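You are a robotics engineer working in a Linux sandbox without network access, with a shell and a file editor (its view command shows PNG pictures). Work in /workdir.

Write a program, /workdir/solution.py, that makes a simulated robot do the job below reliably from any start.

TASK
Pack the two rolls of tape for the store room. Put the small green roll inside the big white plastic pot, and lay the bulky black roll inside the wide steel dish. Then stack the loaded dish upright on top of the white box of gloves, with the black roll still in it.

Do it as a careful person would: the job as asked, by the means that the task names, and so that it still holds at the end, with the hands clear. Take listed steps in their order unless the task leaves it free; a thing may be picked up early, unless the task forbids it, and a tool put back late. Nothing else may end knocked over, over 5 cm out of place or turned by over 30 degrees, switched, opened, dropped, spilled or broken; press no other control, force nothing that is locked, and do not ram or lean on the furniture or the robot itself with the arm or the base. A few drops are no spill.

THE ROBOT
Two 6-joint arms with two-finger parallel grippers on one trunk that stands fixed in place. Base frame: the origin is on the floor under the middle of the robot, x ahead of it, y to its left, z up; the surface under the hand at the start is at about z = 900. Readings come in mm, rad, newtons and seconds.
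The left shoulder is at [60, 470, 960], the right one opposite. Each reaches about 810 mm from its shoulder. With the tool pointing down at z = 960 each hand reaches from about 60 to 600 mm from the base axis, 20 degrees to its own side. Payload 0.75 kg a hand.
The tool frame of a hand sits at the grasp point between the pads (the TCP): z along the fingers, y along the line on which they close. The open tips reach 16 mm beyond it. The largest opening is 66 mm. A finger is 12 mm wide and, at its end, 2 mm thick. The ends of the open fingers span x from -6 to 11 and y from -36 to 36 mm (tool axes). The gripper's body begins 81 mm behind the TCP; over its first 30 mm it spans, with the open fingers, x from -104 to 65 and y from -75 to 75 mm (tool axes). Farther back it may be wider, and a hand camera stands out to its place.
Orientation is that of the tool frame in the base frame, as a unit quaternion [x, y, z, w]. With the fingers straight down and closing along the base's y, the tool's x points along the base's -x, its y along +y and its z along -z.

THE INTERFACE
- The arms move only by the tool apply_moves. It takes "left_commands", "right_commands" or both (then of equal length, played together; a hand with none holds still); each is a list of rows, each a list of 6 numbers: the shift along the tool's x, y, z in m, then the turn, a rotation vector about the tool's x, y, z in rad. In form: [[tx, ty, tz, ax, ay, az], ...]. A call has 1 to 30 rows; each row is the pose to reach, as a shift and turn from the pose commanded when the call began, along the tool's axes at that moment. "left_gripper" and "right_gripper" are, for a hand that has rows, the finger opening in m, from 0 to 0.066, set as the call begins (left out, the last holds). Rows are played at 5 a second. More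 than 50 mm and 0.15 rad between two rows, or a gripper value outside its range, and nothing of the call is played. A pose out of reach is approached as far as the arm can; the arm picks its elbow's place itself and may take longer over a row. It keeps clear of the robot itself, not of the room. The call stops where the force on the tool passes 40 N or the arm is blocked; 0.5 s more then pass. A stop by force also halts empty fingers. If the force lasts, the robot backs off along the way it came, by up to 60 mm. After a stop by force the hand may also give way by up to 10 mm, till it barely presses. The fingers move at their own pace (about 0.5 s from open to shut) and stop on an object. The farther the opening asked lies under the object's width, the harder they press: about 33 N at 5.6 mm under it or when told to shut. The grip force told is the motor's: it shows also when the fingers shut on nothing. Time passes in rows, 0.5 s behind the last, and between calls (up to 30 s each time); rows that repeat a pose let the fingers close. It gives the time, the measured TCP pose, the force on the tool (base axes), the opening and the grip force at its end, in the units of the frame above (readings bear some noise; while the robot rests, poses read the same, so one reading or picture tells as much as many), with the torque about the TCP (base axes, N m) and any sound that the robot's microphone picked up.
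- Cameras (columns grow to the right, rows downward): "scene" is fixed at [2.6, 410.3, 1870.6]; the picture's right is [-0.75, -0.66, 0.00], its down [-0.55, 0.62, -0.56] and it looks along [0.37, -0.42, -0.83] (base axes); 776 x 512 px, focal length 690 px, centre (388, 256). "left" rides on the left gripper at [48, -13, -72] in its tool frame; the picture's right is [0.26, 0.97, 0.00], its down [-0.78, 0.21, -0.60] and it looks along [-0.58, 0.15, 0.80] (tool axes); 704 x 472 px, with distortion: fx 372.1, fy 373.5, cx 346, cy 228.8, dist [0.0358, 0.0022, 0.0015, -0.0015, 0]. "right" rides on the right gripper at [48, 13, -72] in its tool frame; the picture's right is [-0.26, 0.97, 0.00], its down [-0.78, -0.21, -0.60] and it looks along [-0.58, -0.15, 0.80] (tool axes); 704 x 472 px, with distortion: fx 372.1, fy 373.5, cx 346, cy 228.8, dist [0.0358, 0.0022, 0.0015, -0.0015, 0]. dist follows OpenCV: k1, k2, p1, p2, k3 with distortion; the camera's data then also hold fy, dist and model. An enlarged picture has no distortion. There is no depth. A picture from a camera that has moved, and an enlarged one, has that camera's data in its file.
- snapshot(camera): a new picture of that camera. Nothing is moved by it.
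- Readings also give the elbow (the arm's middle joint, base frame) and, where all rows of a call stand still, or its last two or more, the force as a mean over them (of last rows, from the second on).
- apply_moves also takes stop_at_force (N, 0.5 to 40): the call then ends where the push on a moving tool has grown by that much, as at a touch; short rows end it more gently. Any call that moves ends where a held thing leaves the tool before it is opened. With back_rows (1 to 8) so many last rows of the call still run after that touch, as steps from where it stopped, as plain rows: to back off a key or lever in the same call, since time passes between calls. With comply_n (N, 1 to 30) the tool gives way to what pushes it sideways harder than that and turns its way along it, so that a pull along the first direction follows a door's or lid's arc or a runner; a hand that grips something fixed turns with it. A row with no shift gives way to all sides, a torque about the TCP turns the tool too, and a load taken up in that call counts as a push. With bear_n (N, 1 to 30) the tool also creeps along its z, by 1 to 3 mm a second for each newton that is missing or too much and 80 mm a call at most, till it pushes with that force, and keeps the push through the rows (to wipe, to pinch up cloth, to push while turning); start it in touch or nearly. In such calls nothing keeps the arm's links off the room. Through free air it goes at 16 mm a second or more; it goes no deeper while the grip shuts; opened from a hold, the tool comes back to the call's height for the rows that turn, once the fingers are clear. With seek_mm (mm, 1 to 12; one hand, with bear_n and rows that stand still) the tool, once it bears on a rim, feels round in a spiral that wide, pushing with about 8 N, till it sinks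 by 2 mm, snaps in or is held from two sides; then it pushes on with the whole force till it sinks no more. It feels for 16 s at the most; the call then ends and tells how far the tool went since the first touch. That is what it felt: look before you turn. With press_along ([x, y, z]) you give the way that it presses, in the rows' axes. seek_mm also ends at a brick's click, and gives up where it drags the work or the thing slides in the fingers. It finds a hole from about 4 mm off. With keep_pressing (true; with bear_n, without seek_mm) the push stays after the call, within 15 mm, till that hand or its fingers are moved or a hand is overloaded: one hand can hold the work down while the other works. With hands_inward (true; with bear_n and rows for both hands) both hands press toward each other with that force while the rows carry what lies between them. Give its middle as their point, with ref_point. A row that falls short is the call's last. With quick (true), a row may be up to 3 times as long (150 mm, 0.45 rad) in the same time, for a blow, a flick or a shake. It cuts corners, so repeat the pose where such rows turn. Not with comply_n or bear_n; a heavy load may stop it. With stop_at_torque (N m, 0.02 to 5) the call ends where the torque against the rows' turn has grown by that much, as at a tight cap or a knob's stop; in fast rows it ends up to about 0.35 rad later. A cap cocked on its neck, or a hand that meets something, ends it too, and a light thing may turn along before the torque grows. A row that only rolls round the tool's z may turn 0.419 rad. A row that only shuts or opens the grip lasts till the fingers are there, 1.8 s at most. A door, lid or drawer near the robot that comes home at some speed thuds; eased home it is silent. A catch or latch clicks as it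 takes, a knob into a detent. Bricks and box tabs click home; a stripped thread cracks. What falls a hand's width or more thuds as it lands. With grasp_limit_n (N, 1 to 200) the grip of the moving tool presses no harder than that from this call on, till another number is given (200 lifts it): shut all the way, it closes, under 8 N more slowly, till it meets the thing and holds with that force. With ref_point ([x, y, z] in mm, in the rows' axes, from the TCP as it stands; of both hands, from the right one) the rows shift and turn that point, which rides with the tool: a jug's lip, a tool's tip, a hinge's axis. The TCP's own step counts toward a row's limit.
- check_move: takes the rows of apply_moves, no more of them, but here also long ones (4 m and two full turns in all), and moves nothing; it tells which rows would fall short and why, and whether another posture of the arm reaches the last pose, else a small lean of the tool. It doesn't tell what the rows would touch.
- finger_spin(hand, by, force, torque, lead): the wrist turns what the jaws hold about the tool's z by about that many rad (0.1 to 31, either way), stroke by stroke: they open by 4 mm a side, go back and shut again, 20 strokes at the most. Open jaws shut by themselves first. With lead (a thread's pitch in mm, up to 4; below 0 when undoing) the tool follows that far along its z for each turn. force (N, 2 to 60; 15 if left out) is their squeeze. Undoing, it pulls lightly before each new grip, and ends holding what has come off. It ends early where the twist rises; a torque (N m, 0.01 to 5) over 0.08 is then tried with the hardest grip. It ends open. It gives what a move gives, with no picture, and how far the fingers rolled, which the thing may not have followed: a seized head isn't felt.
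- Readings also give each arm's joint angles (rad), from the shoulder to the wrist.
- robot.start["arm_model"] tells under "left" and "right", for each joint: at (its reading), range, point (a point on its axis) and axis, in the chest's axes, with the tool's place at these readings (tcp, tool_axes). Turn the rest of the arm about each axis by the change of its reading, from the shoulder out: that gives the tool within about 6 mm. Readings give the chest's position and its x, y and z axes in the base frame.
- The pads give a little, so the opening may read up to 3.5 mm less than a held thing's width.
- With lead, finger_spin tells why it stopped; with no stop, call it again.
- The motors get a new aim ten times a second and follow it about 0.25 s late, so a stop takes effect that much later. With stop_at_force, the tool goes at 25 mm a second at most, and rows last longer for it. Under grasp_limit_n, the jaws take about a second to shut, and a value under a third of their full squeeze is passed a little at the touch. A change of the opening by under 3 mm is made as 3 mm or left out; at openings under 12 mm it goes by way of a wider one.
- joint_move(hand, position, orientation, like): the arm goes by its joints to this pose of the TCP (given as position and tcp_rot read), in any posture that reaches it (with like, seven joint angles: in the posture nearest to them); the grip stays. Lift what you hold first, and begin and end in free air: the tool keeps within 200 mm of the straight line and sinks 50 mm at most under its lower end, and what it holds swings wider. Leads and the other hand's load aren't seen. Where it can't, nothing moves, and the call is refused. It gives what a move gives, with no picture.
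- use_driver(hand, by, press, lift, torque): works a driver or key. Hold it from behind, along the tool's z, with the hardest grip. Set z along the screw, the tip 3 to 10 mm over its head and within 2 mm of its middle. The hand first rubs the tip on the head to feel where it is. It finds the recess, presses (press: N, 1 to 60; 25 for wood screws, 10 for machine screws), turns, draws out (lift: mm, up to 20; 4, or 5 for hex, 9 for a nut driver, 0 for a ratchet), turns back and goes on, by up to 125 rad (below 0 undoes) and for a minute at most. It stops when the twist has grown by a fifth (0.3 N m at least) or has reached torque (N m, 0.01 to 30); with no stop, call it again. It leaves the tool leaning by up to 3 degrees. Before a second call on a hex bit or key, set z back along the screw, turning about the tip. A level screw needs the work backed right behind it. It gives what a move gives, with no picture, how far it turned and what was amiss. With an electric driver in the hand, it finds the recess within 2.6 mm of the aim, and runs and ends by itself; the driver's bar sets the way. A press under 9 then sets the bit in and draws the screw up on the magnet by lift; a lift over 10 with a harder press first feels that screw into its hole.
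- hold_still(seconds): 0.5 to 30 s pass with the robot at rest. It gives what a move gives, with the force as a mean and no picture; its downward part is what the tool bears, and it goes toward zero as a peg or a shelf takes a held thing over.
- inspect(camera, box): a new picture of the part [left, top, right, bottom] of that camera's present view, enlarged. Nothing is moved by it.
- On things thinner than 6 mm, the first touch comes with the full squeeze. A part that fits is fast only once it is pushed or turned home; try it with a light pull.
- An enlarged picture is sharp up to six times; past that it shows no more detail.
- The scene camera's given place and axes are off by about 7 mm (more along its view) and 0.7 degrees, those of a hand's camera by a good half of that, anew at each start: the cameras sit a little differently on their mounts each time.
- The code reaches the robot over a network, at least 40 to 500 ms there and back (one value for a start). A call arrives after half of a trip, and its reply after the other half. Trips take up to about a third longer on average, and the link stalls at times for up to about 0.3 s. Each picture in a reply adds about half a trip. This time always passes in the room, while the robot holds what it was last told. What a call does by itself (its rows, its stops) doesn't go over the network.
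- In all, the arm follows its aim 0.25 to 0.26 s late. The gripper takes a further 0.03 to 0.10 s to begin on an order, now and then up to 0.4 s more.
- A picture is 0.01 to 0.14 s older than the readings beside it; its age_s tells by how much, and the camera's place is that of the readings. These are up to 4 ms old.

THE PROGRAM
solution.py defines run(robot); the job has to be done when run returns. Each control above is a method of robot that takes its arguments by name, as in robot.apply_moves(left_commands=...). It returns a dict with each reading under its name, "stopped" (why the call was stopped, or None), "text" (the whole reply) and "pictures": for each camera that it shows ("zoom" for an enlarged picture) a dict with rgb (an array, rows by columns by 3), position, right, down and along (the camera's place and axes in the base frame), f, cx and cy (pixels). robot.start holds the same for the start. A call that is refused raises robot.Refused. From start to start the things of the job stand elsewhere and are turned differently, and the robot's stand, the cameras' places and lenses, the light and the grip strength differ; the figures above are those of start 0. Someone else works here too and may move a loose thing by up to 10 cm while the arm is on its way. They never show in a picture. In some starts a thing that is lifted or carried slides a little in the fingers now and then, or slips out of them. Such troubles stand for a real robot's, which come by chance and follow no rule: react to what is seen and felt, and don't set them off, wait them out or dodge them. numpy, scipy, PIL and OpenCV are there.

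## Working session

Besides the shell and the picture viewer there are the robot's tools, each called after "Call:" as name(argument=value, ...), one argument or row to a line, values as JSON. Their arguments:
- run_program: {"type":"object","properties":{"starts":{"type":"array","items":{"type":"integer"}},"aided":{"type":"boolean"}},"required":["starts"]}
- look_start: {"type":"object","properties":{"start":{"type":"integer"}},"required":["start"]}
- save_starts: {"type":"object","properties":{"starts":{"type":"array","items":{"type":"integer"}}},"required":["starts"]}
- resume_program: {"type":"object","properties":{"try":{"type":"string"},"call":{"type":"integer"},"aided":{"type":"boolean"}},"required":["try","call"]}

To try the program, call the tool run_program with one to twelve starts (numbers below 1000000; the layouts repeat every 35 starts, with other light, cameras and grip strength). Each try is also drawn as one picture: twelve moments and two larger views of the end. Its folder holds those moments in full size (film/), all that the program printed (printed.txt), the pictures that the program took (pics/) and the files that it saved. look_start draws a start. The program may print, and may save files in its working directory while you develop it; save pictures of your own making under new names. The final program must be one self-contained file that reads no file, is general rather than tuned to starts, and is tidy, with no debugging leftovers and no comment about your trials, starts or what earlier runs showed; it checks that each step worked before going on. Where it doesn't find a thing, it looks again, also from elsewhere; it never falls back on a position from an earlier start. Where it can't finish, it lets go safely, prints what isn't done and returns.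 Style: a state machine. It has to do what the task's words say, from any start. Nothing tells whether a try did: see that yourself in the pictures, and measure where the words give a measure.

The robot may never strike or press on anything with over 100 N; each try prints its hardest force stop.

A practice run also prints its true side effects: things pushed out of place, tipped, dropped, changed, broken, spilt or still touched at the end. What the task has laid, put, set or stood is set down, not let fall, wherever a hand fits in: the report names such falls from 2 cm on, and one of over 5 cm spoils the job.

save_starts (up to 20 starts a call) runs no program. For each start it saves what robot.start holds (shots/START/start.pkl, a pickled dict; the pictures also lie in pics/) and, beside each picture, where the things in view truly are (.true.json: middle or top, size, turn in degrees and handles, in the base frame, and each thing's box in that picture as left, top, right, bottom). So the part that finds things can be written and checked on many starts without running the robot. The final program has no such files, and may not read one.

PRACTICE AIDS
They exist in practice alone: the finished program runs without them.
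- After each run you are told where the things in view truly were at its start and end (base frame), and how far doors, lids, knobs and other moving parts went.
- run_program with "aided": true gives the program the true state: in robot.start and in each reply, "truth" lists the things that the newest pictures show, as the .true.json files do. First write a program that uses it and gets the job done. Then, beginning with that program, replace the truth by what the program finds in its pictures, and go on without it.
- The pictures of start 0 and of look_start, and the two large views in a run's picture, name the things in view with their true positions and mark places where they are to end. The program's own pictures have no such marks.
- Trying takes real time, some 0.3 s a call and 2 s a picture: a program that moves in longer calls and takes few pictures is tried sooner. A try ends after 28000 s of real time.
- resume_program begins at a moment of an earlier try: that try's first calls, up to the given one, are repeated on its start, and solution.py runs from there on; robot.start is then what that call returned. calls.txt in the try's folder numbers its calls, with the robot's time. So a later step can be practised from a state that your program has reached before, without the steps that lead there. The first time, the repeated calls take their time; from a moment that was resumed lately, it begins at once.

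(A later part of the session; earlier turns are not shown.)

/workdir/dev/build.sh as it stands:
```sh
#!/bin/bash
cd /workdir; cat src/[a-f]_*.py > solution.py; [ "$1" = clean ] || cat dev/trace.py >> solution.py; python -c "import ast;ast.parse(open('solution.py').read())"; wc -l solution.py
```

Call:
run_program(
  starts=[20015,20027,20011],
  aided=true,
)

```text
start 20015: the program ran to its end; ended at 405 s after 297 calls; force stops 0; side effects: none; picture: runs/051_start20015/film.png
truly, at the start (base frame, mm): insulating tape middle [388.0, 360.0, 909.0], turned 19.0 degrees; waste water pot middle [348.0, 199.0, 965.0], turned -126.0 degrees; duct tape middle [384.0, -182.0, 924.0], turned 131.0 degrees; parts dish top [390.0, 20.0, 914.0], turned -90.0 degrees; steel parts dish middle [390.0, 20.0, 921.0], turned -90.0 degrees; box of nitrile gloves middle [540.0, 120.0, 933.0], turned -90.0 degrees; coarse filter middle [565.0, -405.0, 950.0], turned -99.0 degrees; absolute filter middle [545.0, -310.0, 950.0], turned -86.0 degrees; clogged filter middle [570.0, -220.0, 950.0], turned -77.0 degrees
truly, at the end (base frame, mm): insulating tape middle [337.0, 190.0, 913.0], turned -10.0 degrees; waste water pot middle [348.0, 199.0, 965.0], turned -126.0 degrees; duct tape middle [528.0, 115.0, 1004.0], turned 111.0 degrees; parts dish top [529.0, 119.0, 980.0], turned -124.0 degrees; steel parts dish middle [529.0, 119.0, 987.0], turned -124.0 degrees; box of nitrile gloves middle [543.0, 120.0, 933.0], turned -89.0 degrees; coarse filter middle [565.0, -405.0, 950.0], turned -99.0 degrees; absolute filter middle [545.0, -310.0, 950.0], turned -86.0 degrees; clogged filter middle [570.0, -220.0, 950.0], turned -77.0 degrees
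truly, parts that move: generator switch turns from -12 (shut) to 12 (open) degrees: -12 at the start, -12 to -12 on the way, -12 at the end; generator head turns from 0 (shut) to 100 (open) degrees: -0 at the start, -0 to -0 on the way, -0 at the end; top drawer slides from 0 (shut) to 475 (open) mm: 0 at the start, 0 to 0 on the way, 0 at the end; fan switch turns from -12 (shut) to 12 (open) degrees: -12 at the start, -12 to -12 on the way, -12 at the end; fan speed dial turns from -120 (shut) to 120 (open) degrees: -120 at the start, -120 to -120 on the way, -120 at the end; second drawer slides from 0 (shut) to 475 (open) mm: 0 at the start, 0 to 0 on the way, 0 at the end
While stacking the loaded dish on the box of gloves: the dish has slipped from the fingers.
While stacking the loaded dish on the box of gloves: the left arm was stopped: stopped in row 6 (left hand): the held thing left the tool; the commanded pose is now the measured one.
All done.

start 20027: the program ran to its end; ended at 507 s after 294 calls; force stops 0; side effects: none; picture: runs/051_start20027/film.png
truly, at the start (base frame, mm): insulating tape middle [408.0, 299.0, 909.0], turned 132.0 degrees; waste water pot middle [376.0, 159.0, 965.0], turned 154.0 degrees; duct tape middle [398.0, -273.0, 924.0], turned 166.0 degrees; steel parts dish middle [357.0, -79.0, 921.0], turned 34.0 degrees; box of nitrile gloves middle [540.0, 70.0, 933.0], turned -90.0 degrees; coarse filter middle [565.0, -455.0, 950.0], turned -99.0 degrees; beaker middle [550.0, 400.0, 947.0], turned -90.0 degrees; absolute filter middle [545.0, -360.0, 950.0], turned -86.0 degrees; salt pot middle [570.0, 510.0, 930.0], turned -90.0 degrees; weighing dish middle [530.0, 615.0, 912.0], turned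 -90.0 degrees; clogged filter middle [570.0, -270.0, 950.0], turned -77.0 degrees; memory card middle [530.0, -180.0, 902.0], turned -78.0 degrees; flask of salt water middle [690.0, 390.0, 972.0], turned -90.0 degrees
truly, at the end (base frame, mm): waste water pot middle [378.0, 159.0, 965.0], turned 153.0 degrees; duct tape middle [535.0, 70.0, 1004.0], turned 164.0 degrees; parts dish top [536.0, 72.0, 980.0], turned 16.0 degrees; steel parts dish middle [536.0, 72.0, 987.0], turned 16.0 degrees; box of nitrile gloves middle [540.0, 70.0, 933.0], turned -90.0 degrees; beaker middle [550.0, 400.0, 947.0], turned -90.0 degrees; salt pot middle [570.0, 510.0, 930.0], turned -90.0 degrees; weighing dish middle [530.0, 615.0, 912.0], turned -90.0 degrees; flask of salt water middle [690.0, 390.0, 972.0], turned -90.0 degrees
truly, parts that move: generator switch turns from -12 (shut) to 12 (open) degrees: -12 at the start, -12 to -12 on the way, -12 at the end; generator head turns from 0 (shut) to 100 (open) degrees: -0 at the start, -0 to -0 on the way, -0 at the end; cleaner spray trigger turns from 0 (shut) to 20 (open) degrees: -0 at the start, -0 to -0 on the way, -0 at the end; fan switch turns from -12 (shut) to 12 (open) degrees: -12 at the start, -12 to -12 on the way, -12 at the end; top drawer slides from 0 (shut) to 475 (open) mm: 0 at the start, 0 to 0 on the way, 0 at the end; fan speed dial turns from -120 (shut) to 120 (open) degrees: -120 at the start, -120 to -120 on the way, -120 at the end; second drawer slides from 0 (shut) to 475 (open) mm: 0 at the start, 0 to 0 on the way, 0 at the end
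While putting the green roll inside the pot: the green roll has moved under the hand.
While stacking the loaded dish on the box of gloves: a finger has met the top of the dish.
While stacking the loaded dish on the box of gloves: the dish has slipped from the fingers.
All done.

start 20011: the program ran to its end; ended at 478 s after 266 calls; force stops 0; side effects: duct tape was let fall 4 cm into its place; picture: runs/051_start20011/film.png
truly, at the start (base frame, mm): insulating tape middle [399.0, 147.0, 909.0], turned 138.0 degrees; waste water pot middle [385.0, 20.0, 965.0], turned 4.0 degrees; duct tape middle [379.0, -448.0, 924.0], turned 53.0 degrees; parts dish top [313.0, -179.0, 914.0], turned 133.0 degrees; steel parts dish middle [313.0, -179.0, 921.0], turned 133.0 degrees; box of nitrile gloves middle [552.0, -18.0, 933.0], turned -75.0 degrees; spare jar middle [430.0, 650.0, 939.0], turned -90.0 degrees; weighing dish middle [530.0, 415.0, 912.0], turned -90.0 degrees; salt pot middle [570.0, 310.0, 930.0], turned -90.0 degrees; stirring spoon middle [590.0, 560.0, 907.0], turned -83.0 degrees; ink pad middle [350.0, 800.0, 908.0], turned -90.0 degrees; beaker middle [550.0, 200.0, 947.0], turned -90.0 degrees; memory card middle [530.0, -380.0, 902.0], turned -78.0 degrees
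truly, at the end (base frame, mm): insulating tape middle [391.0, 2.0, 913.0], turned 78.0 degrees; waste water pot middle [385.0, 22.0, 965.0], turned 4.0 degrees; duct tape middle [550.0, -24.0, 1004.0], turned 108.0 degrees; steel parts dish middle [552.0, -27.0, 987.0], turned 138.0 degrees; box of nitrile gloves middle [551.0, -18.0, 933.0], turned -76.0 degrees; spare jar middle [430.0, 650.0, 939.0], turned -90.0 degrees; absolute filter middle [545.0, -560.0, 950.0], turned -86.0 degrees; clogged filter middle [570.0, -470.0, 950.0], turned -77.0 degrees; weighing dish middle [530.0, 415.0, 912.0], turned -90.0 degrees; memory card middle [530.0, -380.0, 902.0], turned -78.0 degrees; coarse filter middle [565.0, -655.0, 950.0], turned -99.0 degrees; salt pot middle [570.0, 310.0, 930.0], turned -90.0 degrees; stirring spoon middle [590.0, 560.0, 907.0], turned -83.0 degrees; ink pad middle [350.0, 800.0, 908.0], turned -90.0 degrees; memory card middle [620.0, -365.0, 902.0], turned -107.0 degrees; beaker middle [550.0, 200.0, 947.0], turned -90.0 degrees
truly, parts that move: top drawer slides from 0 (shut) to 475 (open) mm: 0 at the start, 0 to 0 on the way, 0 at the end; cleaner spray trigger turns from 0 (shut) to 20 (open) degrees: -0 at the start, -0 to -0 on the way, -0 at the end; lab balance tare button slides from 0 (shut) to 2 (open) mm: -0 at the start, -0 to -0 on the way, -0 at the end; generator switch turns from -12 (shut) to 12 (open) degrees: -12 at the start, -12 to -12 on the way, -12 at the end; generator head turns from 0 (shut) to 100 (open) degrees: -0 at the start, -0 to -0 on the way, -0 at the end; fan speed dial turns from -120 (shut) to 120 (open) degrees: -120 at the start, -120 to -120 on the way, -120 at the end; second drawer slides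 from 0 (shut) to 475 (open) mm: 0 at the start, 0 to 0 on the way, 0 at the end; fan switch turns from -12 (shut) to 12 (open) degrees: -12 at the start, -12 to -12 on the way, -12 at the end
While putting the green roll inside the pot: the green roll is no longer under the hand.
While stacking the loaded dish on the box of gloves: the dish has slipped from the fingers.
While stacking the loaded dish on the box of gloves: the right arm was stopped: stopped in row 6 (right hand): the held thing left the tool; the commanded pose is now the measured one.
All done.
```

```bash
cd /workdir && sed -n '/INJECT/,$p' runs/051_start20011/trace.txt | cut -c1-220 | head -70;  grep -n "INJECT" -B12 runs/051_start20011/trace.txt | cut -c1-220
```

```text
   INJECT dish drop
   gap 19.7 grip 1 [ 262.  -194.   953.8]
   gap 0.0 grip 26 [ 263.8 -191.9  978.1]
   hold gap 0.0 [ 263.8 -191.9  978.1]  TRUE [324.0, -165.0] z900.0 t0  TRUE [552.0, -18.0] z900.0 t0
While stacking the loaded dish on the box of gloves: the dish has slipped from the fingers.
[158] t293 RECOVER dish right 
   gap 15.0 grip 0 [ 264.8 -191.9  979.2]
[161] t300 SURVEY dish right 
   scene black roll [ 342.7 -169.1  914. ] tilt0.0 q0.97 o0.97 s1.00  TRUE [329.0, -164.0] z914.0 t0
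   glass [[558.  189.2  37.  995. ]] [550.0, 200.0, 947.0]
[164] t305 PREVIEW dish right 
   [166] hand box of gloves [557.1 -20.7 892.8] tilt1.7 q0.96 o0.96 s0.90 near [555.2 -27.6 896. ]  TRUE [552.0, -18.0] z900.0 t0
   shift [34.  -6.9  0. ]
[167] t313 PICK dish right 
   plan 19 Stance(azimuth=255, side=1, pitch=36)
   [170] hand black roll [ 333.  -170.2  911.7] tilt1.1 q0.53 o0.99 s1.00 near [ 342.6 -168.6  914. ]  TRUE [329.0, -164.0] z914.0 t0
   [170] confirm dish [ 327.9 -170.7  897.6] tilt1.1 q0.85 o0.85 s0.54 aim [ 333.1 -170.4  897.7] 8  TRUE [324.0, -165.0] z900.0 t0
   [171] search box of gloves none
   plan 19 Stance(azimuth=195, side=-1, pitch=24)
   [175] hand black roll [ 332.8 -175.3  908.6] tilt1.8 q1.00 o1.00 s0.66 near [ 333.  -170.2  911.7]  TRUE [329.0, -164.0] z914.0 t0
   [175] confirm dish [ 328.2 -176.4  895.1] tilt1.9 q0.88 o0.88 s0.39 aim [ 327.6 -176.3  894.6] 4  TRUE [324.0, -165.0] z900.0 t0
   [181] last black roll [ 333.  -171.6  910.2] tilt0.1 q1.00 o1.00 s0.40 d [-0.4  1.2  0.2]
   feel False 955:4.8/7 947:0.6/7 935:-1.1/8 929:0.2/7 xy [0.  0.1]
   gap 2.5 grip 33 [ 261.8 -195.8  926.4]
   hold gap 2.5 [ 259.1 -199.4  948.7]  TRUE [321.0, -169.0] z916.0 t4  TRUE [552.0, -18.0] z900.0 t0
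[188] t361 CARRY dish right Stance(azimuth=195, side=-1, pitch=24)
   glance [ 12.5 -21.7   0. ]
   STOP stopped in row 6 (right hand): the held thing left the tool; the commanded pose is now the measured one
While stacking the loaded dish on the box of gloves: the right arm was stopped: stopped in row 6 (right hand): the held thing left the tool; the commanded pose is now the measured one.
[191] t365 RECOVER dish right 
   gap 15.0 grip 0 [ 260.5 -195.7 1031.9]
[194] t371 SURVEY dish right 
   scene black roll [ 316.2 -183.1  914. ] tilt0.0 q0.94 o0.94 s1.00  TRUE [302.0, -178.0] z914.0 t0
   [198] zoom dish [786.1 493.4 900. ] tilt0.0 q0.28 o0.30 s1.00
   [199] zoom dish [786.1 533.4 900. ] tilt0.0 q0.27 o0.28 s1.00
   [200] zoom dish [ 287.1 -213.8  900. ] tilt0.0 q0.49 o0.49 s0.53
   [200] search dish none
   glass [[557.8 189.7  37.  995. ]] [550.0, 200.0, 947.0]
[200] t376 PREVIEW dish right 
   [202] hand box of gloves [557.  -20.4 892.9] tilt2.0 q0.96 o0.96 s0.88 near [555.2 -27.1 896. ]  TRUE [552.0, -18.0] z900.0 t0
   shift [34.3 -7.8  0. ]
[203] t386 PICK dish right 
   plan 19 Stance(azimuth=195, side=-1, pitch=24)
   [205] hand black roll [ 304.3 -193.2  915.4] tilt2.7 q1.00 o1.00 s1.00 near [ 316.5 -183.9  914. ]  TRUE [302.0, -178.0] z914.0 t0
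   [205] confirm dish [ 305.5 -191.8  901.2] tilt2.5 q0.94 o0.94 s0.56 aim [ 304.5 -193.8  901.4] 8  TRUE [303.0, -176.0] z900.0 t0
   [206] search box of gloves none
   plan 19 Stance(azimuth=255, side=1, pitch=36)
   [210] hand black roll [ 316.3 -186.4  915.5] tilt2.4 q0.99 o0.99 s0.73 near [ 301.4 -184.7  912.8]  TRUE [302.0, -178.0] z914.0 t0
   [210] confirm dish [ 317.5 -183.6  902.5] tilt2.4 q0.99 o0.99 s0.37 aim [ 317.5 -183.8  901.5] 4  TRUE [303.0, -176.0] z900.0 t0
   [212] last black roll [ 315.9 -188.5  911.9] tilt0.0 q1.00 o1.00 s0.47 d [0.6 0.9 0.1]
   feel False 956:0.3/6 948:0.6/7 936:-0.1/7 930:-1.2/6 xy [-1.1 -0.5]
   gap 5.3 grip 33 [ 294.7 -253.6  928.7]
   hold gap 5.0 [ 290.7 -256.6  953.5]  TRUE [300.0, -181.0] z923.0 t3  TRUE [552.0, -18.0] z900.0 t0
[222] t423 CARRY dish right Stance(azimuth=255, side=1, pitch=36)
   glance [-21.7 -12.5  30. ]
   hold gap 5.0 [ 530.2 -108.5 1066.7]  TRUE [528.0, -35.0] z1039.0 t6  TRUE [552.0, -18.0] z900.0 t0
[227] t433 AIM dish right 
   [228] confirm box of gloves [555.4 -28.5 898.2] tilt0.2 q0.54 o0.54 s0.22 aim [555.5 -27.9 896. ] 28  TRUE [552.0, -18.0] z900.0 t0
   hold gap 5.0 [ 552.   -96.5 1041.1]  TRUE [549.0, -22.0] z1013.0 t6  TRUE [552.0, -18.0] z900.0 t0
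[234] t441 SET_DOWN dish right Stance(azimuth=270, side=1, pitch=36)
   feel True 1026:7.6/1(1012,t5) 1019:5.2/0(1001,t4) 1013:-1.9/-3(986,t3) 1008:-1.0/-6(980,t3) 1004:1.7/1(979,t3) 1001:1.4/3(976,t3) 998:-2.5/1(969,t3) 995:-0.3/-3(968,t3) 992:3.2/1(969,t4) 989:4.1/4(968,t3) 986:4.7/6(96
   hold gap 4.9 [553.  -99.1 990. ]  TRUE [550.0, -24.0] z963.0 t4  TRUE [552.0, -18.0] z900.0 t0
   gap 14.8 grip 0 [552.  -98.8 989.3]
[261] t467 CHECK dish right 
   [264] hand black roll [548.5 -26.3 972.9] tilt2.7 q0.99 o0.99 s1.00 near [555.5 -27.9 976. ]  TRUE [550.0, -24.0] z980.0 t0
   [264] confirm dish [550.1 -29.7 959.2] tilt2.8 q0.95 o0.95 s0.45 aim [547.9 -26.1 958.9] 8  TRUE [552.0, -27.0] z966.0 t0
[264] t470 FINISH dish right 
All done.
  left: min elbow 66 maxF 23 F*sin p90 11.8 max 12.7
  right: min elbow 66 maxF 26 F*sin p90 12.2 max 17.0
92-   [133] hand black roll [ 314.7 -187.6  912.1] tilt1.1 q0.64 o1.00 s1.00 near [ 326.2 -187.4  913.5]  TRUE [312.0, -182.0] z914.0 t0
93-   [133] confirm dish [ 316.  -184.3  898. ] tilt1.1 q0.82 o0.82 s0.53 aim [ 314.7 -187.8  898.1] 8  TRUE [313.0, -179.0] z900.0 t0
94-   [135] zoom box of gloves [616.2 -35.5 900. ] tilt0.0 q0.14 o0.18 s0.31
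95-   [136] zoom box of gloves [ 472.6 -116.2  900. ] tilt0.0 q0.09 o0.22 s0.43
96-   [136] search box of gloves none
97-   plan 18 Stance(azimuth=195, side=-1, pitch=24)
98-   [140] hand black roll [ 314.8 -193.2  908.7] tilt1.7 q1.00 o1.00 s0.69 near [ 314.7 -187.6  912.1]  TRUE [312.0, -182.0] z914.0 t0
99-   [140] confirm dish [ 316.5 -190.5  895.2] tilt1.8 q0.88 o0.90 s0.32 aim [ 316.  -190.4  894.7] 4  TRUE [313.0, -179.0] z900.0 t0
100-   [146] last black roll [ 315.7 -190.7  910.1] tilt0.0 q1.00 o1.00 s0.38 d [-0.1  0.4 -0.1]
101-   feel False 955:8.3/7 947:0.4/8 935:0.4/8 929:-0.4/8 xy [0.4 0.1]
102-   gap 2.5 grip 33 [ 251.  -210.8  925.6]
103-   hold gap 2.5 [ 246.5 -215.4  949.7]  TRUE [309.0, -185.0] z919.0 t4  TRUE [552.0, -18.0] z900.0 t0
104:   INJECT dish drop
```

```bash
cd /workdir && sed -n '/INJECT/,$p' runs/051_start20015/trace.txt | cut -c1-220 | head -70; grep -n "finger has met" -B16 -A30 runs/051_start20027/trace.txt | cut -c1-220
```

```text
   INJECT dish drop
   gap 20.3 grip 0 [340.7  58.6 976. ]
   gap 0.0 grip 24 [ 341.8   58.7 1005.2]
   hold gap 0.0 [ 341.8   58.7 1005.2]  TRUE [405.0, 38.0] z900.0 t0  TRUE [543.0, 120.0] z900.0 t0
While stacking the loaded dish on the box of gloves: the dish has slipped from the fingers.
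[186] t253 RECOVER dish left 
   gap 15.0 grip 0 [ 342.4   58.8 1006.4]
[189] t260 SURVEY dish left 
   [193] search black roll none
   [194] zoom dish [ 668.8 -474.4  900. ] tilt0.0 q0.33 o0.35 s1.00
   [195] zoom dish [ 638.3 -344.4  900. ] tilt0.0 q0.38 o0.38 s1.00
   [196] zoom dish [ 658.9 -599.   900. ] tilt0.0 q0.30 o0.34 s1.00
   [196] search dish none
   glass [[551.3 448.9  37.  995. ]] [550.0, 450.0, 947.0]
[196] t269 PREVIEW dish left 
   [199] hand box of gloves [544.3 117.8 896.2] tilt1.8 q0.92 o0.92 s0.84 near [537.5 120.6 897.1]  TRUE [543.0, 120.0] z900.0 t0
   shift [ 7.5 14.7  0. ]
[200] t283 PICK dish left 
   plan 11 Stance(azimuth=165, side=-1, pitch=12)
   [202] hand black roll [403.6  44.9 910.8] tilt1.6 q1.00 o1.00 s1.00 near [412.2  42.6 914. ]  TRUE [405.0, 39.0] z914.0 t0
   [202] confirm dish [402.9  43.8 896.9] tilt1.7 q0.90 o0.90 s0.42 aim [403.3  45.1 896.8] 8  TRUE [405.0, 38.0] z900.0 t0
   plan 9 Stance(azimuth=165, side=-1, pitch=0)
   [206] hand black roll [409.8  47.3 912.5] tilt0.7 q1.00 o1.00 s0.84 near [407.8  42.1 912.4]  TRUE [405.0, 39.0] z914.0 t0
   [206] confirm dish [410.3  45.8 898.6] tilt0.7 q0.80 o0.80 s0.20 aim [409.5  46.1 898.5] 4  TRUE [405.0, 38.0] z900.0 t0
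   [208] last black roll [408.6  46.6 912.6] tilt0.2 q0.91 o0.91 s0.72 d [-0.6  0.1  0.7]
   feel False 958:-0.5/7 950:-0.5/7 939:-0.3/6 932:0.2/6 xy [ 0.5 -0. ]
   gap 2.4 grip 33 [339.5  60.5 930.1]
   hold gap 2.6 [340.   60.6 962.5]  TRUE [407.0, 44.0] z927.0 t5  TRUE [543.0, 120.0] z900.0 t0
[216] t305 CARRY dish left Stance(azimuth=165, side=-1, pitch=0)
   [218] zoom pot [ 653.3 -468.5  900. ] tilt0.0 q0.27 o0.29 s1.00
   [219] zoom pot [ 594.6 -213.1  900. ] tilt0.0 q0.31 o0.31 s0.90
   [220] zoom pot [ 490.6 -235.   900. ] tilt0.0 q0.38 o0.41 s0.66
   [220] search pot none
   glance [12.5 21.7 30. ]
   STOP stopped in row 6 (left hand): the held thing left the tool; the commanded pose is now the measured one
While stacking the loaded dish on the box of gloves: the left arm was stopped: stopped in row 6 (left hand): the held thing left the tool; the commanded pose is now the measured one.
[222] t310 RECOVER dish left 
   gap 15.0 grip 0 [ 342.    56.  1044.1]
[225] t317 SURVEY dish left 
   [230] zoom black roll [512.1 -66.2 900. ] tilt0.0 q0.22 o0.27 s0.65
   [231] zoom black roll [ 642.4 -345.7  900. ] tilt0.0 q0.11 o0.18 s1.00
   [232] zoom black roll [ 638.7 -369.   900. ] tilt0.0 q0.13 o0.17 s1.00
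   [232] search black roll none
   [233] zoom dish [ 672.2 -470.   900. ] tilt0.0 q0.35 o0.37 s1.00
   [234] zoom dish [ 641.9 -340.4  900. ] tilt0.0 q0.34 o0.34 s1.00
   [235] zoom dish [ 657.9 -595.2  900. ] tilt0.0 q0.32 o0.39 s1.00
   [235] search dish none
   glass [[554.8 453.   37.  995. ]] [550.0, 450.0, 947.0]
[235] t326 PREVIEW dish left 
   [238] hand box of gloves [544.7 118.2 898. ] tilt1.4 q0.89 o0.89 s0.85 near [540.9 124.8 896. ]  TRUE [543.0, 120.0] z900.0 t0
   shift [ 6.  10.6  0. ]
[239] t339 PICK dish left 
   plan 9 Stance(azimuth=165, side=-1, pitch=12)
   [241] hand black roll [374.5  42.  913. ] tilt1.6 q0.99 o0.99 s0.81 near [412.   40.2 914. ]  TRUE [378.0, 39.0] z914.0 t0
   [241] confirm dish [377.1  42.6 899.4] tilt1.7 q0.83 o0.83 s0.47 aim [374.1  42.  899. ] 8  TRUE [381.0, 40.0] z900.0 t0
   plan 8 Stance(azimuth=165, side=-1, pitch=12)
   [245] hand black roll [382.5  47.9 913. ] tilt0.8 q1.00 o1.00 s0.82 near [380.   41.8 912.4]  TRUE [378.0, 39.0] z914.0 t0
   [245] confirm dish [384.2  50.1 899.1] tilt0.8 q0.51 o0.51 s0.21 aim [385.6  48.6 899. ] 4  TRUE [381.0, 40.0] z900.0 t0
   [247] last black roll [381.9  47.3 912.4] tilt0.1 q1.00 o1.00 s0.62 d [0.2 0.2 0.2]
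   feel False 957:-0.4/5 949:-0.8/5 938:1.2/6 931:-0.6/6 xy [0.9 0.2]
   gap 2.9 grip 33 [317.6  63.2 929.2]
   hold gap 3.2 [314.   59.2 961.6]  TRUE [377.0, 31.0] z928.0 t2  TRUE [543.0, 120.0] z900.0 t0
[255] t361 CARRY dish left Stance(azimuth=165, side=-1, pitch=12)
   [257] zoom pot [ 465.1 -295.2  900. ] tilt0.0 q0.36 o0.36 s0.78
   glance [ 0.  0. 30.]
   hold gap 3.4 [ 501.6  182.  1089. ]  TRUE [533.0, 117.0] z1057.0 t2  TRUE [543.0, 120.0] z900.0 t0
[262] t368 AIM dish left 
   [263] confirm box of gloves [542.5 123.3 892.7] tilt0.3 q0.68 o0.75 s0.27 aim [539.5 120.6 896.4] 28  TRUE [543.0, 120.0] z900.0 t0
   hold gap 3.4 [ 503.4  180.8 1039.3]  TRUE [534.0, 115.0] z1005.0 t3  TRUE [543.0, 120.0] z900.0 t0
[269] t375 SET_DOWN dish left Stance(azimuth=120, side=-1, pitch=12)
105-   [156] zoom dish [776.1 382.  900. ] tilt0.0 q0.38 o0.38 s1.00
106-   [157] zoom dish [694.2 536.3 900. ] tilt0.0 q0.33 o0.42 s1.00
107-   [157] search dish none
108-   glass [[545.3 413.2  37.  995. ]] [550.0, 400.0, 947.0]
109-[157] t283 PREVIEW dish left 
110-   [161] hand box of gloves [546.5  69.3 895.5] tilt2.4 q0.92 o0.92 s0.83 near [533.8  79.1 900. ]  TRUE [540.0, 70.0] z900.0 t0
111-   shift [12.4 -5.8  0. ]
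112-[162] t301 PICK dish left 
113-   plan 12 Stance(azimuth=120, side=-1, pitch=12)
114-   [164] hand black roll [354.6 -79.6 908.8] tilt0.5 q0.99 o0.99 s1.00 near [355.8 -76.6 914.4]  TRUE [354.0, -82.0] z914.0 t0
115-   [164] confirm dish [355.8 -76.5 894.7] tilt0.4 q0.90 o0.90 s0.44 aim [354.5 -79.5 894.8] 8  TRUE [356.0, -79.0] z900.0 t0
116-   plan 13 Stance(azimuth=120, side=-1, pitch=12)
117-   [168] hand black roll [358.  -80.8 913.1] tilt0.7 q1.00 o1.00 s0.78 near [355.4 -80.8 909.5]  TRUE [354.0, -82.0] z914.0 t0
118-   [168] confirm dish [359.8 -78.9 899.5] tilt0.8 q0.97 o0.97 s0.30 aim [359.5 -77.9 899.1] 4  TRUE [356.0, -79.0] z900.0 t0
119-   [174] last black roll [357.  -80.1 911.7] tilt0.1 q1.00 o1.00 s0.62 d [-0.3  0.3 -0.4]
120-   feel True 957:7.7/-0 949:12.4/5 937:19.4/25 xy [0.1 0.3]
121:While stacking the loaded dish on the box of gloves: a finger has met the top of the dish.
122-[177] t324 RECOVER dish left 
123-   gap 19.4 grip 0 [320.  -18.7 958.5]
124-[180] t331 SURVEY dish left 
125-   [184] zoom dish [777.  366.7 900. ] tilt0.0 q0.45 o0.45 s1.00
126-   [185] zoom dish [697.2 527.3 900. ] tilt0.0 q0.32 o0.40 s1.00
127-   [186] zoom dish [356.9 -77.8 900. ] tilt0.0 q0.57 o0.57 s0.18
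128-   [186] search dish none
129-   glass [[548.8 404.1  37.  995. ]] [550.0, 400.0, 947.0]
130-[186] t339 PREVIEW dish left 
131-   [188] hand box of gloves [536.7  70.6 891.9] tilt0.7 q0.96 o0.96 s0.85 near [537.4  70.1 893.3]  TRUE [540.0, 70.0] z900.0 t0
132-   shift [14. -7.  0.]
133-[189] t349 PICK dish left 
134-   plan 19 Stance(azimuth=120, side=1, pitch=-24)
135-   [191] hand black roll [355.3 -82.7 909.6] tilt0.5 q0.99 o0.99 s1.00 near [357.4 -77.8 914.4]  TRUE [354.0, -82.0] z914.0 t0
136-   [191] confirm dish [357.8 -81.8 895.1] tilt0.3 q0.85 o0.85 s0.65 aim [355.4 -82.8 895.6] 8  TRUE [356.0, -81.0] z900.0 t0
137-   [193] zoom pot [ 436.9 -257.2  900. ] tilt0.0 q0.24 o0.24 s1.00
138-   [193] search pot none
139-   plan 18 Stance(azimuth=120, side=1, pitch=-24)
140-   [196] hand black roll [356.7 -81.1 914.6] tilt0.2 q1.00 o1.00 s0.47 near [354.2 -81.6 908.9]  TRUE [354.0, -82.0] z914.0 t0
141-   [196] confirm dish [359.9 -79.9 900.6] tilt0.2 q0.73 o0.73 s0.18 aim [359.1 -80.1 900.6] 4  TRUE [356.0, -81.0] z900.0 t0
142-   [202] last black roll [355.5 -81.1 914.9] tilt0.2 q0.81 o0.81 s0.50 d [-1.4  0.   0.2]
143-   feel False 962:5.9/5 953:1.3/5 942:-2.3/5 935:-0.3/6 xy [0.5 0.2]
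144-   gap 3.6 grip 26 [326.7 -17.5 934.5]
145-   hold gap 3.7 [325.  -17.7 962.4]  TRUE [353.0, -82.0] z921.0 t3  TRUE [540.0, 70.0] z900.0 t0
146-   INJECT dish drop
147-   gap 19.6 grip 0 [340.4  -0.2 970.9]
148-   gap 0.0 grip 21 [ 340.9    0.2 1002.1]
149-   hold gap 0.0 [ 340.9    0.2 1002.1]  TRUE [369.0, -64.0] z900.0 t0  TRUE [540.0, 70.0] z900.0 t0
150-While stacking the loaded dish on the box of gloves: the dish has slipped from the fingers.
151-[215] t392 RECOVER dish left 
```

```bash
cd /workdir && sed -n 45,92p runs/051_start20011/trace.txt | cut -c1-420; echo; grep -n "feel True 1026" runs/051_start20011/trace.txt
```

```text
[55] t120 AIM green roll left 
   [56] confirm pot [390.3  17.8 897. ] tilt0.1 q0.95 o0.95 s0.40 aim [387.8  23.5 898.7] 28  TRUE [385.0, 20.0] z900.0 t0
   hold gap 12.7 [ 387.5   30.8 1097.1]  TRUE [379.0, 7.0] z1063.0 t35  TRUE [385.0, 20.0] z900.0 t0
[59] t124 SET_DOWN green roll left Stance(azimuth=60, side=-1, pitch=22)
   feel False 1082:-4.1/-7 1072:3.6/7 1062:-3.7/-9 1052:3.9/5 1030:-3.4/-6 1010:-0.6/-5 994:4.6/6 984:0.1/7 978:-4.8/-6 974:-0.0/-6 970:2.8/6 xy [ 1.6 -2.3]
   hold gap 12.7 [398.4  22.3 972.8]  TRUE [389.0, -2.0] z943.0 t21  TRUE [385.0, 20.0] z900.0 t0
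   gap 20.9 grip 0 [398.4  22.5 972.4]
[73] t148 CHECK green roll left 
[75] t150 SURVEY green roll left 
   [78] search black roll none
   glass [[551.5 201.1  37.  995. ]] [550.0, 200.0, 947.0]
[78] t158 PREVIEW black roll right 
   [80] hand dish [ 310.1 -190.7  899.1] tilt2.8 q0.98 o0.98 s0.88 near [ 318.6 -172.2  900. ]  TRUE [313.0, -179.0] z900.0 t0
   shift [27.5 -8.3  0. ]
[81] t164 PICK black roll right 
   plan 0 Stance(azimuth=270, side=-1, pitch=0)
   [83] hand black roll [ 379.7 -443.4  900.4] tilt2.1 q0.96 o0.96 s1.00 near [ 382.6 -449.8  900. ]  TRUE [379.0, -448.0] z900.0 t0
   plan 0 Stance(azimuth=270, side=-1, pitch=0)
   [87] hand black roll [ 382.3 -445.5  900.9] tilt0.5 q0.98 o0.98 s0.43 near [ 378.8 -450.8  900.2]  TRUE [379.0, -448.0] z900.0 t0
   [89] last black roll [ 381.7 -446.3  900.4] tilt0.0 q0.97 o0.97 s0.42 d [-0.1 -0.2 -0.1]
   feel False 967:-0.0/7 958:-0.0/8 939:0.5/8 932:-0.1/7 xy [0.2 0.7]
   gap 17.2 grip 33 [ 385.  -493.5  931.9]
   hold gap 17.1 [ 381.  -494.7  954.4]  TRUE [378.0, -449.0] z920.0 t2  TRUE [313.0, -179.0] z900.0 t0
[96] t187 CARRY black roll right Stance(azimuth=270, side=-1, pitch=0)
   [97] held [ 377.8 -450.9  920.6] tilt5.6 q0.88 o0.95 s0.20 turn 4.0 d [ 1.2 -4.  -2.1] USED  TRUE [378.0, -449.0] z920.0 t2
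   glance [-50.   0.   0.]
   hold gap 17.1 [ 303.  -222.3 1025.8]  TRUE [267.0, -185.0] z989.0 t7  TRUE [313.0, -179.0] z900.0 t0
[101] t195 AIM black roll right 
   [102] held [ 275.9 -183.2  993.7] tilt9.2 q0.60 o1.00 s0.22 turn 7.5 d [4.6 7.  0.1] USED  TRUE [267.0, -185.0] z989.0 t7
   [103] confirm dish [ 315.4 -188.9  899.4] tilt0.6 q0.65 o0.65 s0.34 aim [ 318.5 -184.9  901.2] 28  TRUE [313.0, -179.0] z900.0 t0
   hold gap 17.1 [ 348.1 -216.  1015.1]  TRUE [311.0, -181.0] z980.0 t4  TRUE [313.0, -179.0] z900.0 t0
   tip 0.0 0.0
[107] t201 SET_DOWN black roll right Stance(azimuth=315, side=-1, pitch=0)
   feel True 999:2.7/5 989:2.5/4 980:-0.3/5 974:-0.1/4 968:-1.4/2 963:-0.5/4 959:-0.8/3 956:0.3/1 953:1.8/4 950:0.7/5 947:1.9/8 947:1.6/8 xy [0. 1.]
   hold gap 17.1 [ 349.1 -218.7  948.6]  TRUE [312.0, -184.0] z914.0 t4  TRUE [313.0, -179.0] z900.0 t0
   gap 27.9 grip 0 [ 348.7 -218.6  947.6]
[122] t222 CHECK black roll right 
   [125] hand black roll [ 315.2 -196.   912.6] tilt1.7 q1.00 o1.00 s1.00 near [ 318.5 -184.9  915.2]  TRUE [312.0, -182.0] z914.0 t0
   [125] confirm dish [ 316.9 -193.   898.6] tilt1.7 q0.90 o0.90 s0.55 aim [ 315.2 -196.4  898.6] 8  TRUE [313.0, -179.0] z900.0 t0
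[125] t226 SURVEY black roll right 
   scene black roll [ 319.7 -188.2  913.5] tilt0.0 q0.96 o0.96 s1.00  TRUE [312.0, -182.0] z914.0 t0
   glass [[551.3 188.4  37.  995. ]] [550.0, 200.0, 947.0]
[127] t229 PREVIEW dish right 
   [129] hand box of gloves [550.9 -20.8 890.2] tilt2.0 q0.97 o0.97 s0.90 near [548.7 -28.4 900. ]  TRUE [552.0, -18.0] z900.0 t0
   shift [34.1 -7.4  0. ]
[130] t237 PICK dish right 
   plan 18 Stance(azimuth=255, side=1, pitch=36)
   [133] hand black roll [ 314.7 -187.6  912.1] tilt1.1 q0.64 o1.00 s1.00 near [ 326.2 -187.4  913.5]  TRUE [312.0, -182.0] z914.0 t0

164:   feel True 1026:7.6/1(1012,t5) 1019:5.2/0(1001,t4) 1013:-1.9/-3(986,t3) 1008:-1.0/-6(980,t3) 1004:1.7/1(979,t3) 1001:1.4/3(976,t3) 998:-2.5/1(969,t3) 995:-0.3/-3(968,t3) 992:3.2/1(969,t4) 989:4.1/4(968,t3) 986:4.7/6(968,t3) 986:4.1/8(968,t4) xy [ 2.4 -1.3]
```

View /workdir/runs/051_start20011/film.png

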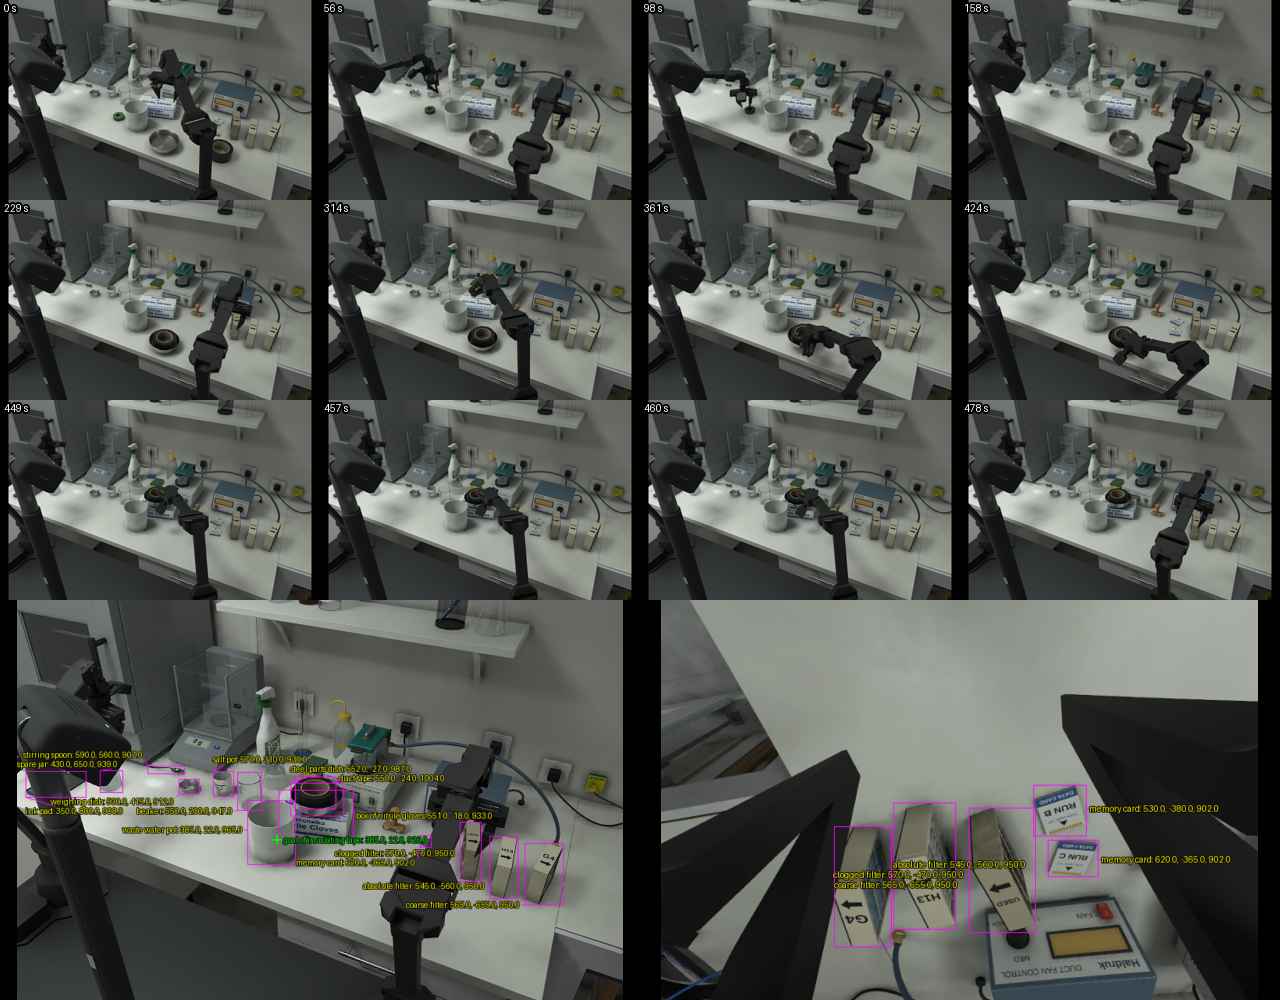

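```bash
cd /workdir && dev/build.sh && rm -rf dev/src_051 && cp -r src dev/src_051
```

```text
2120 solution.py
```

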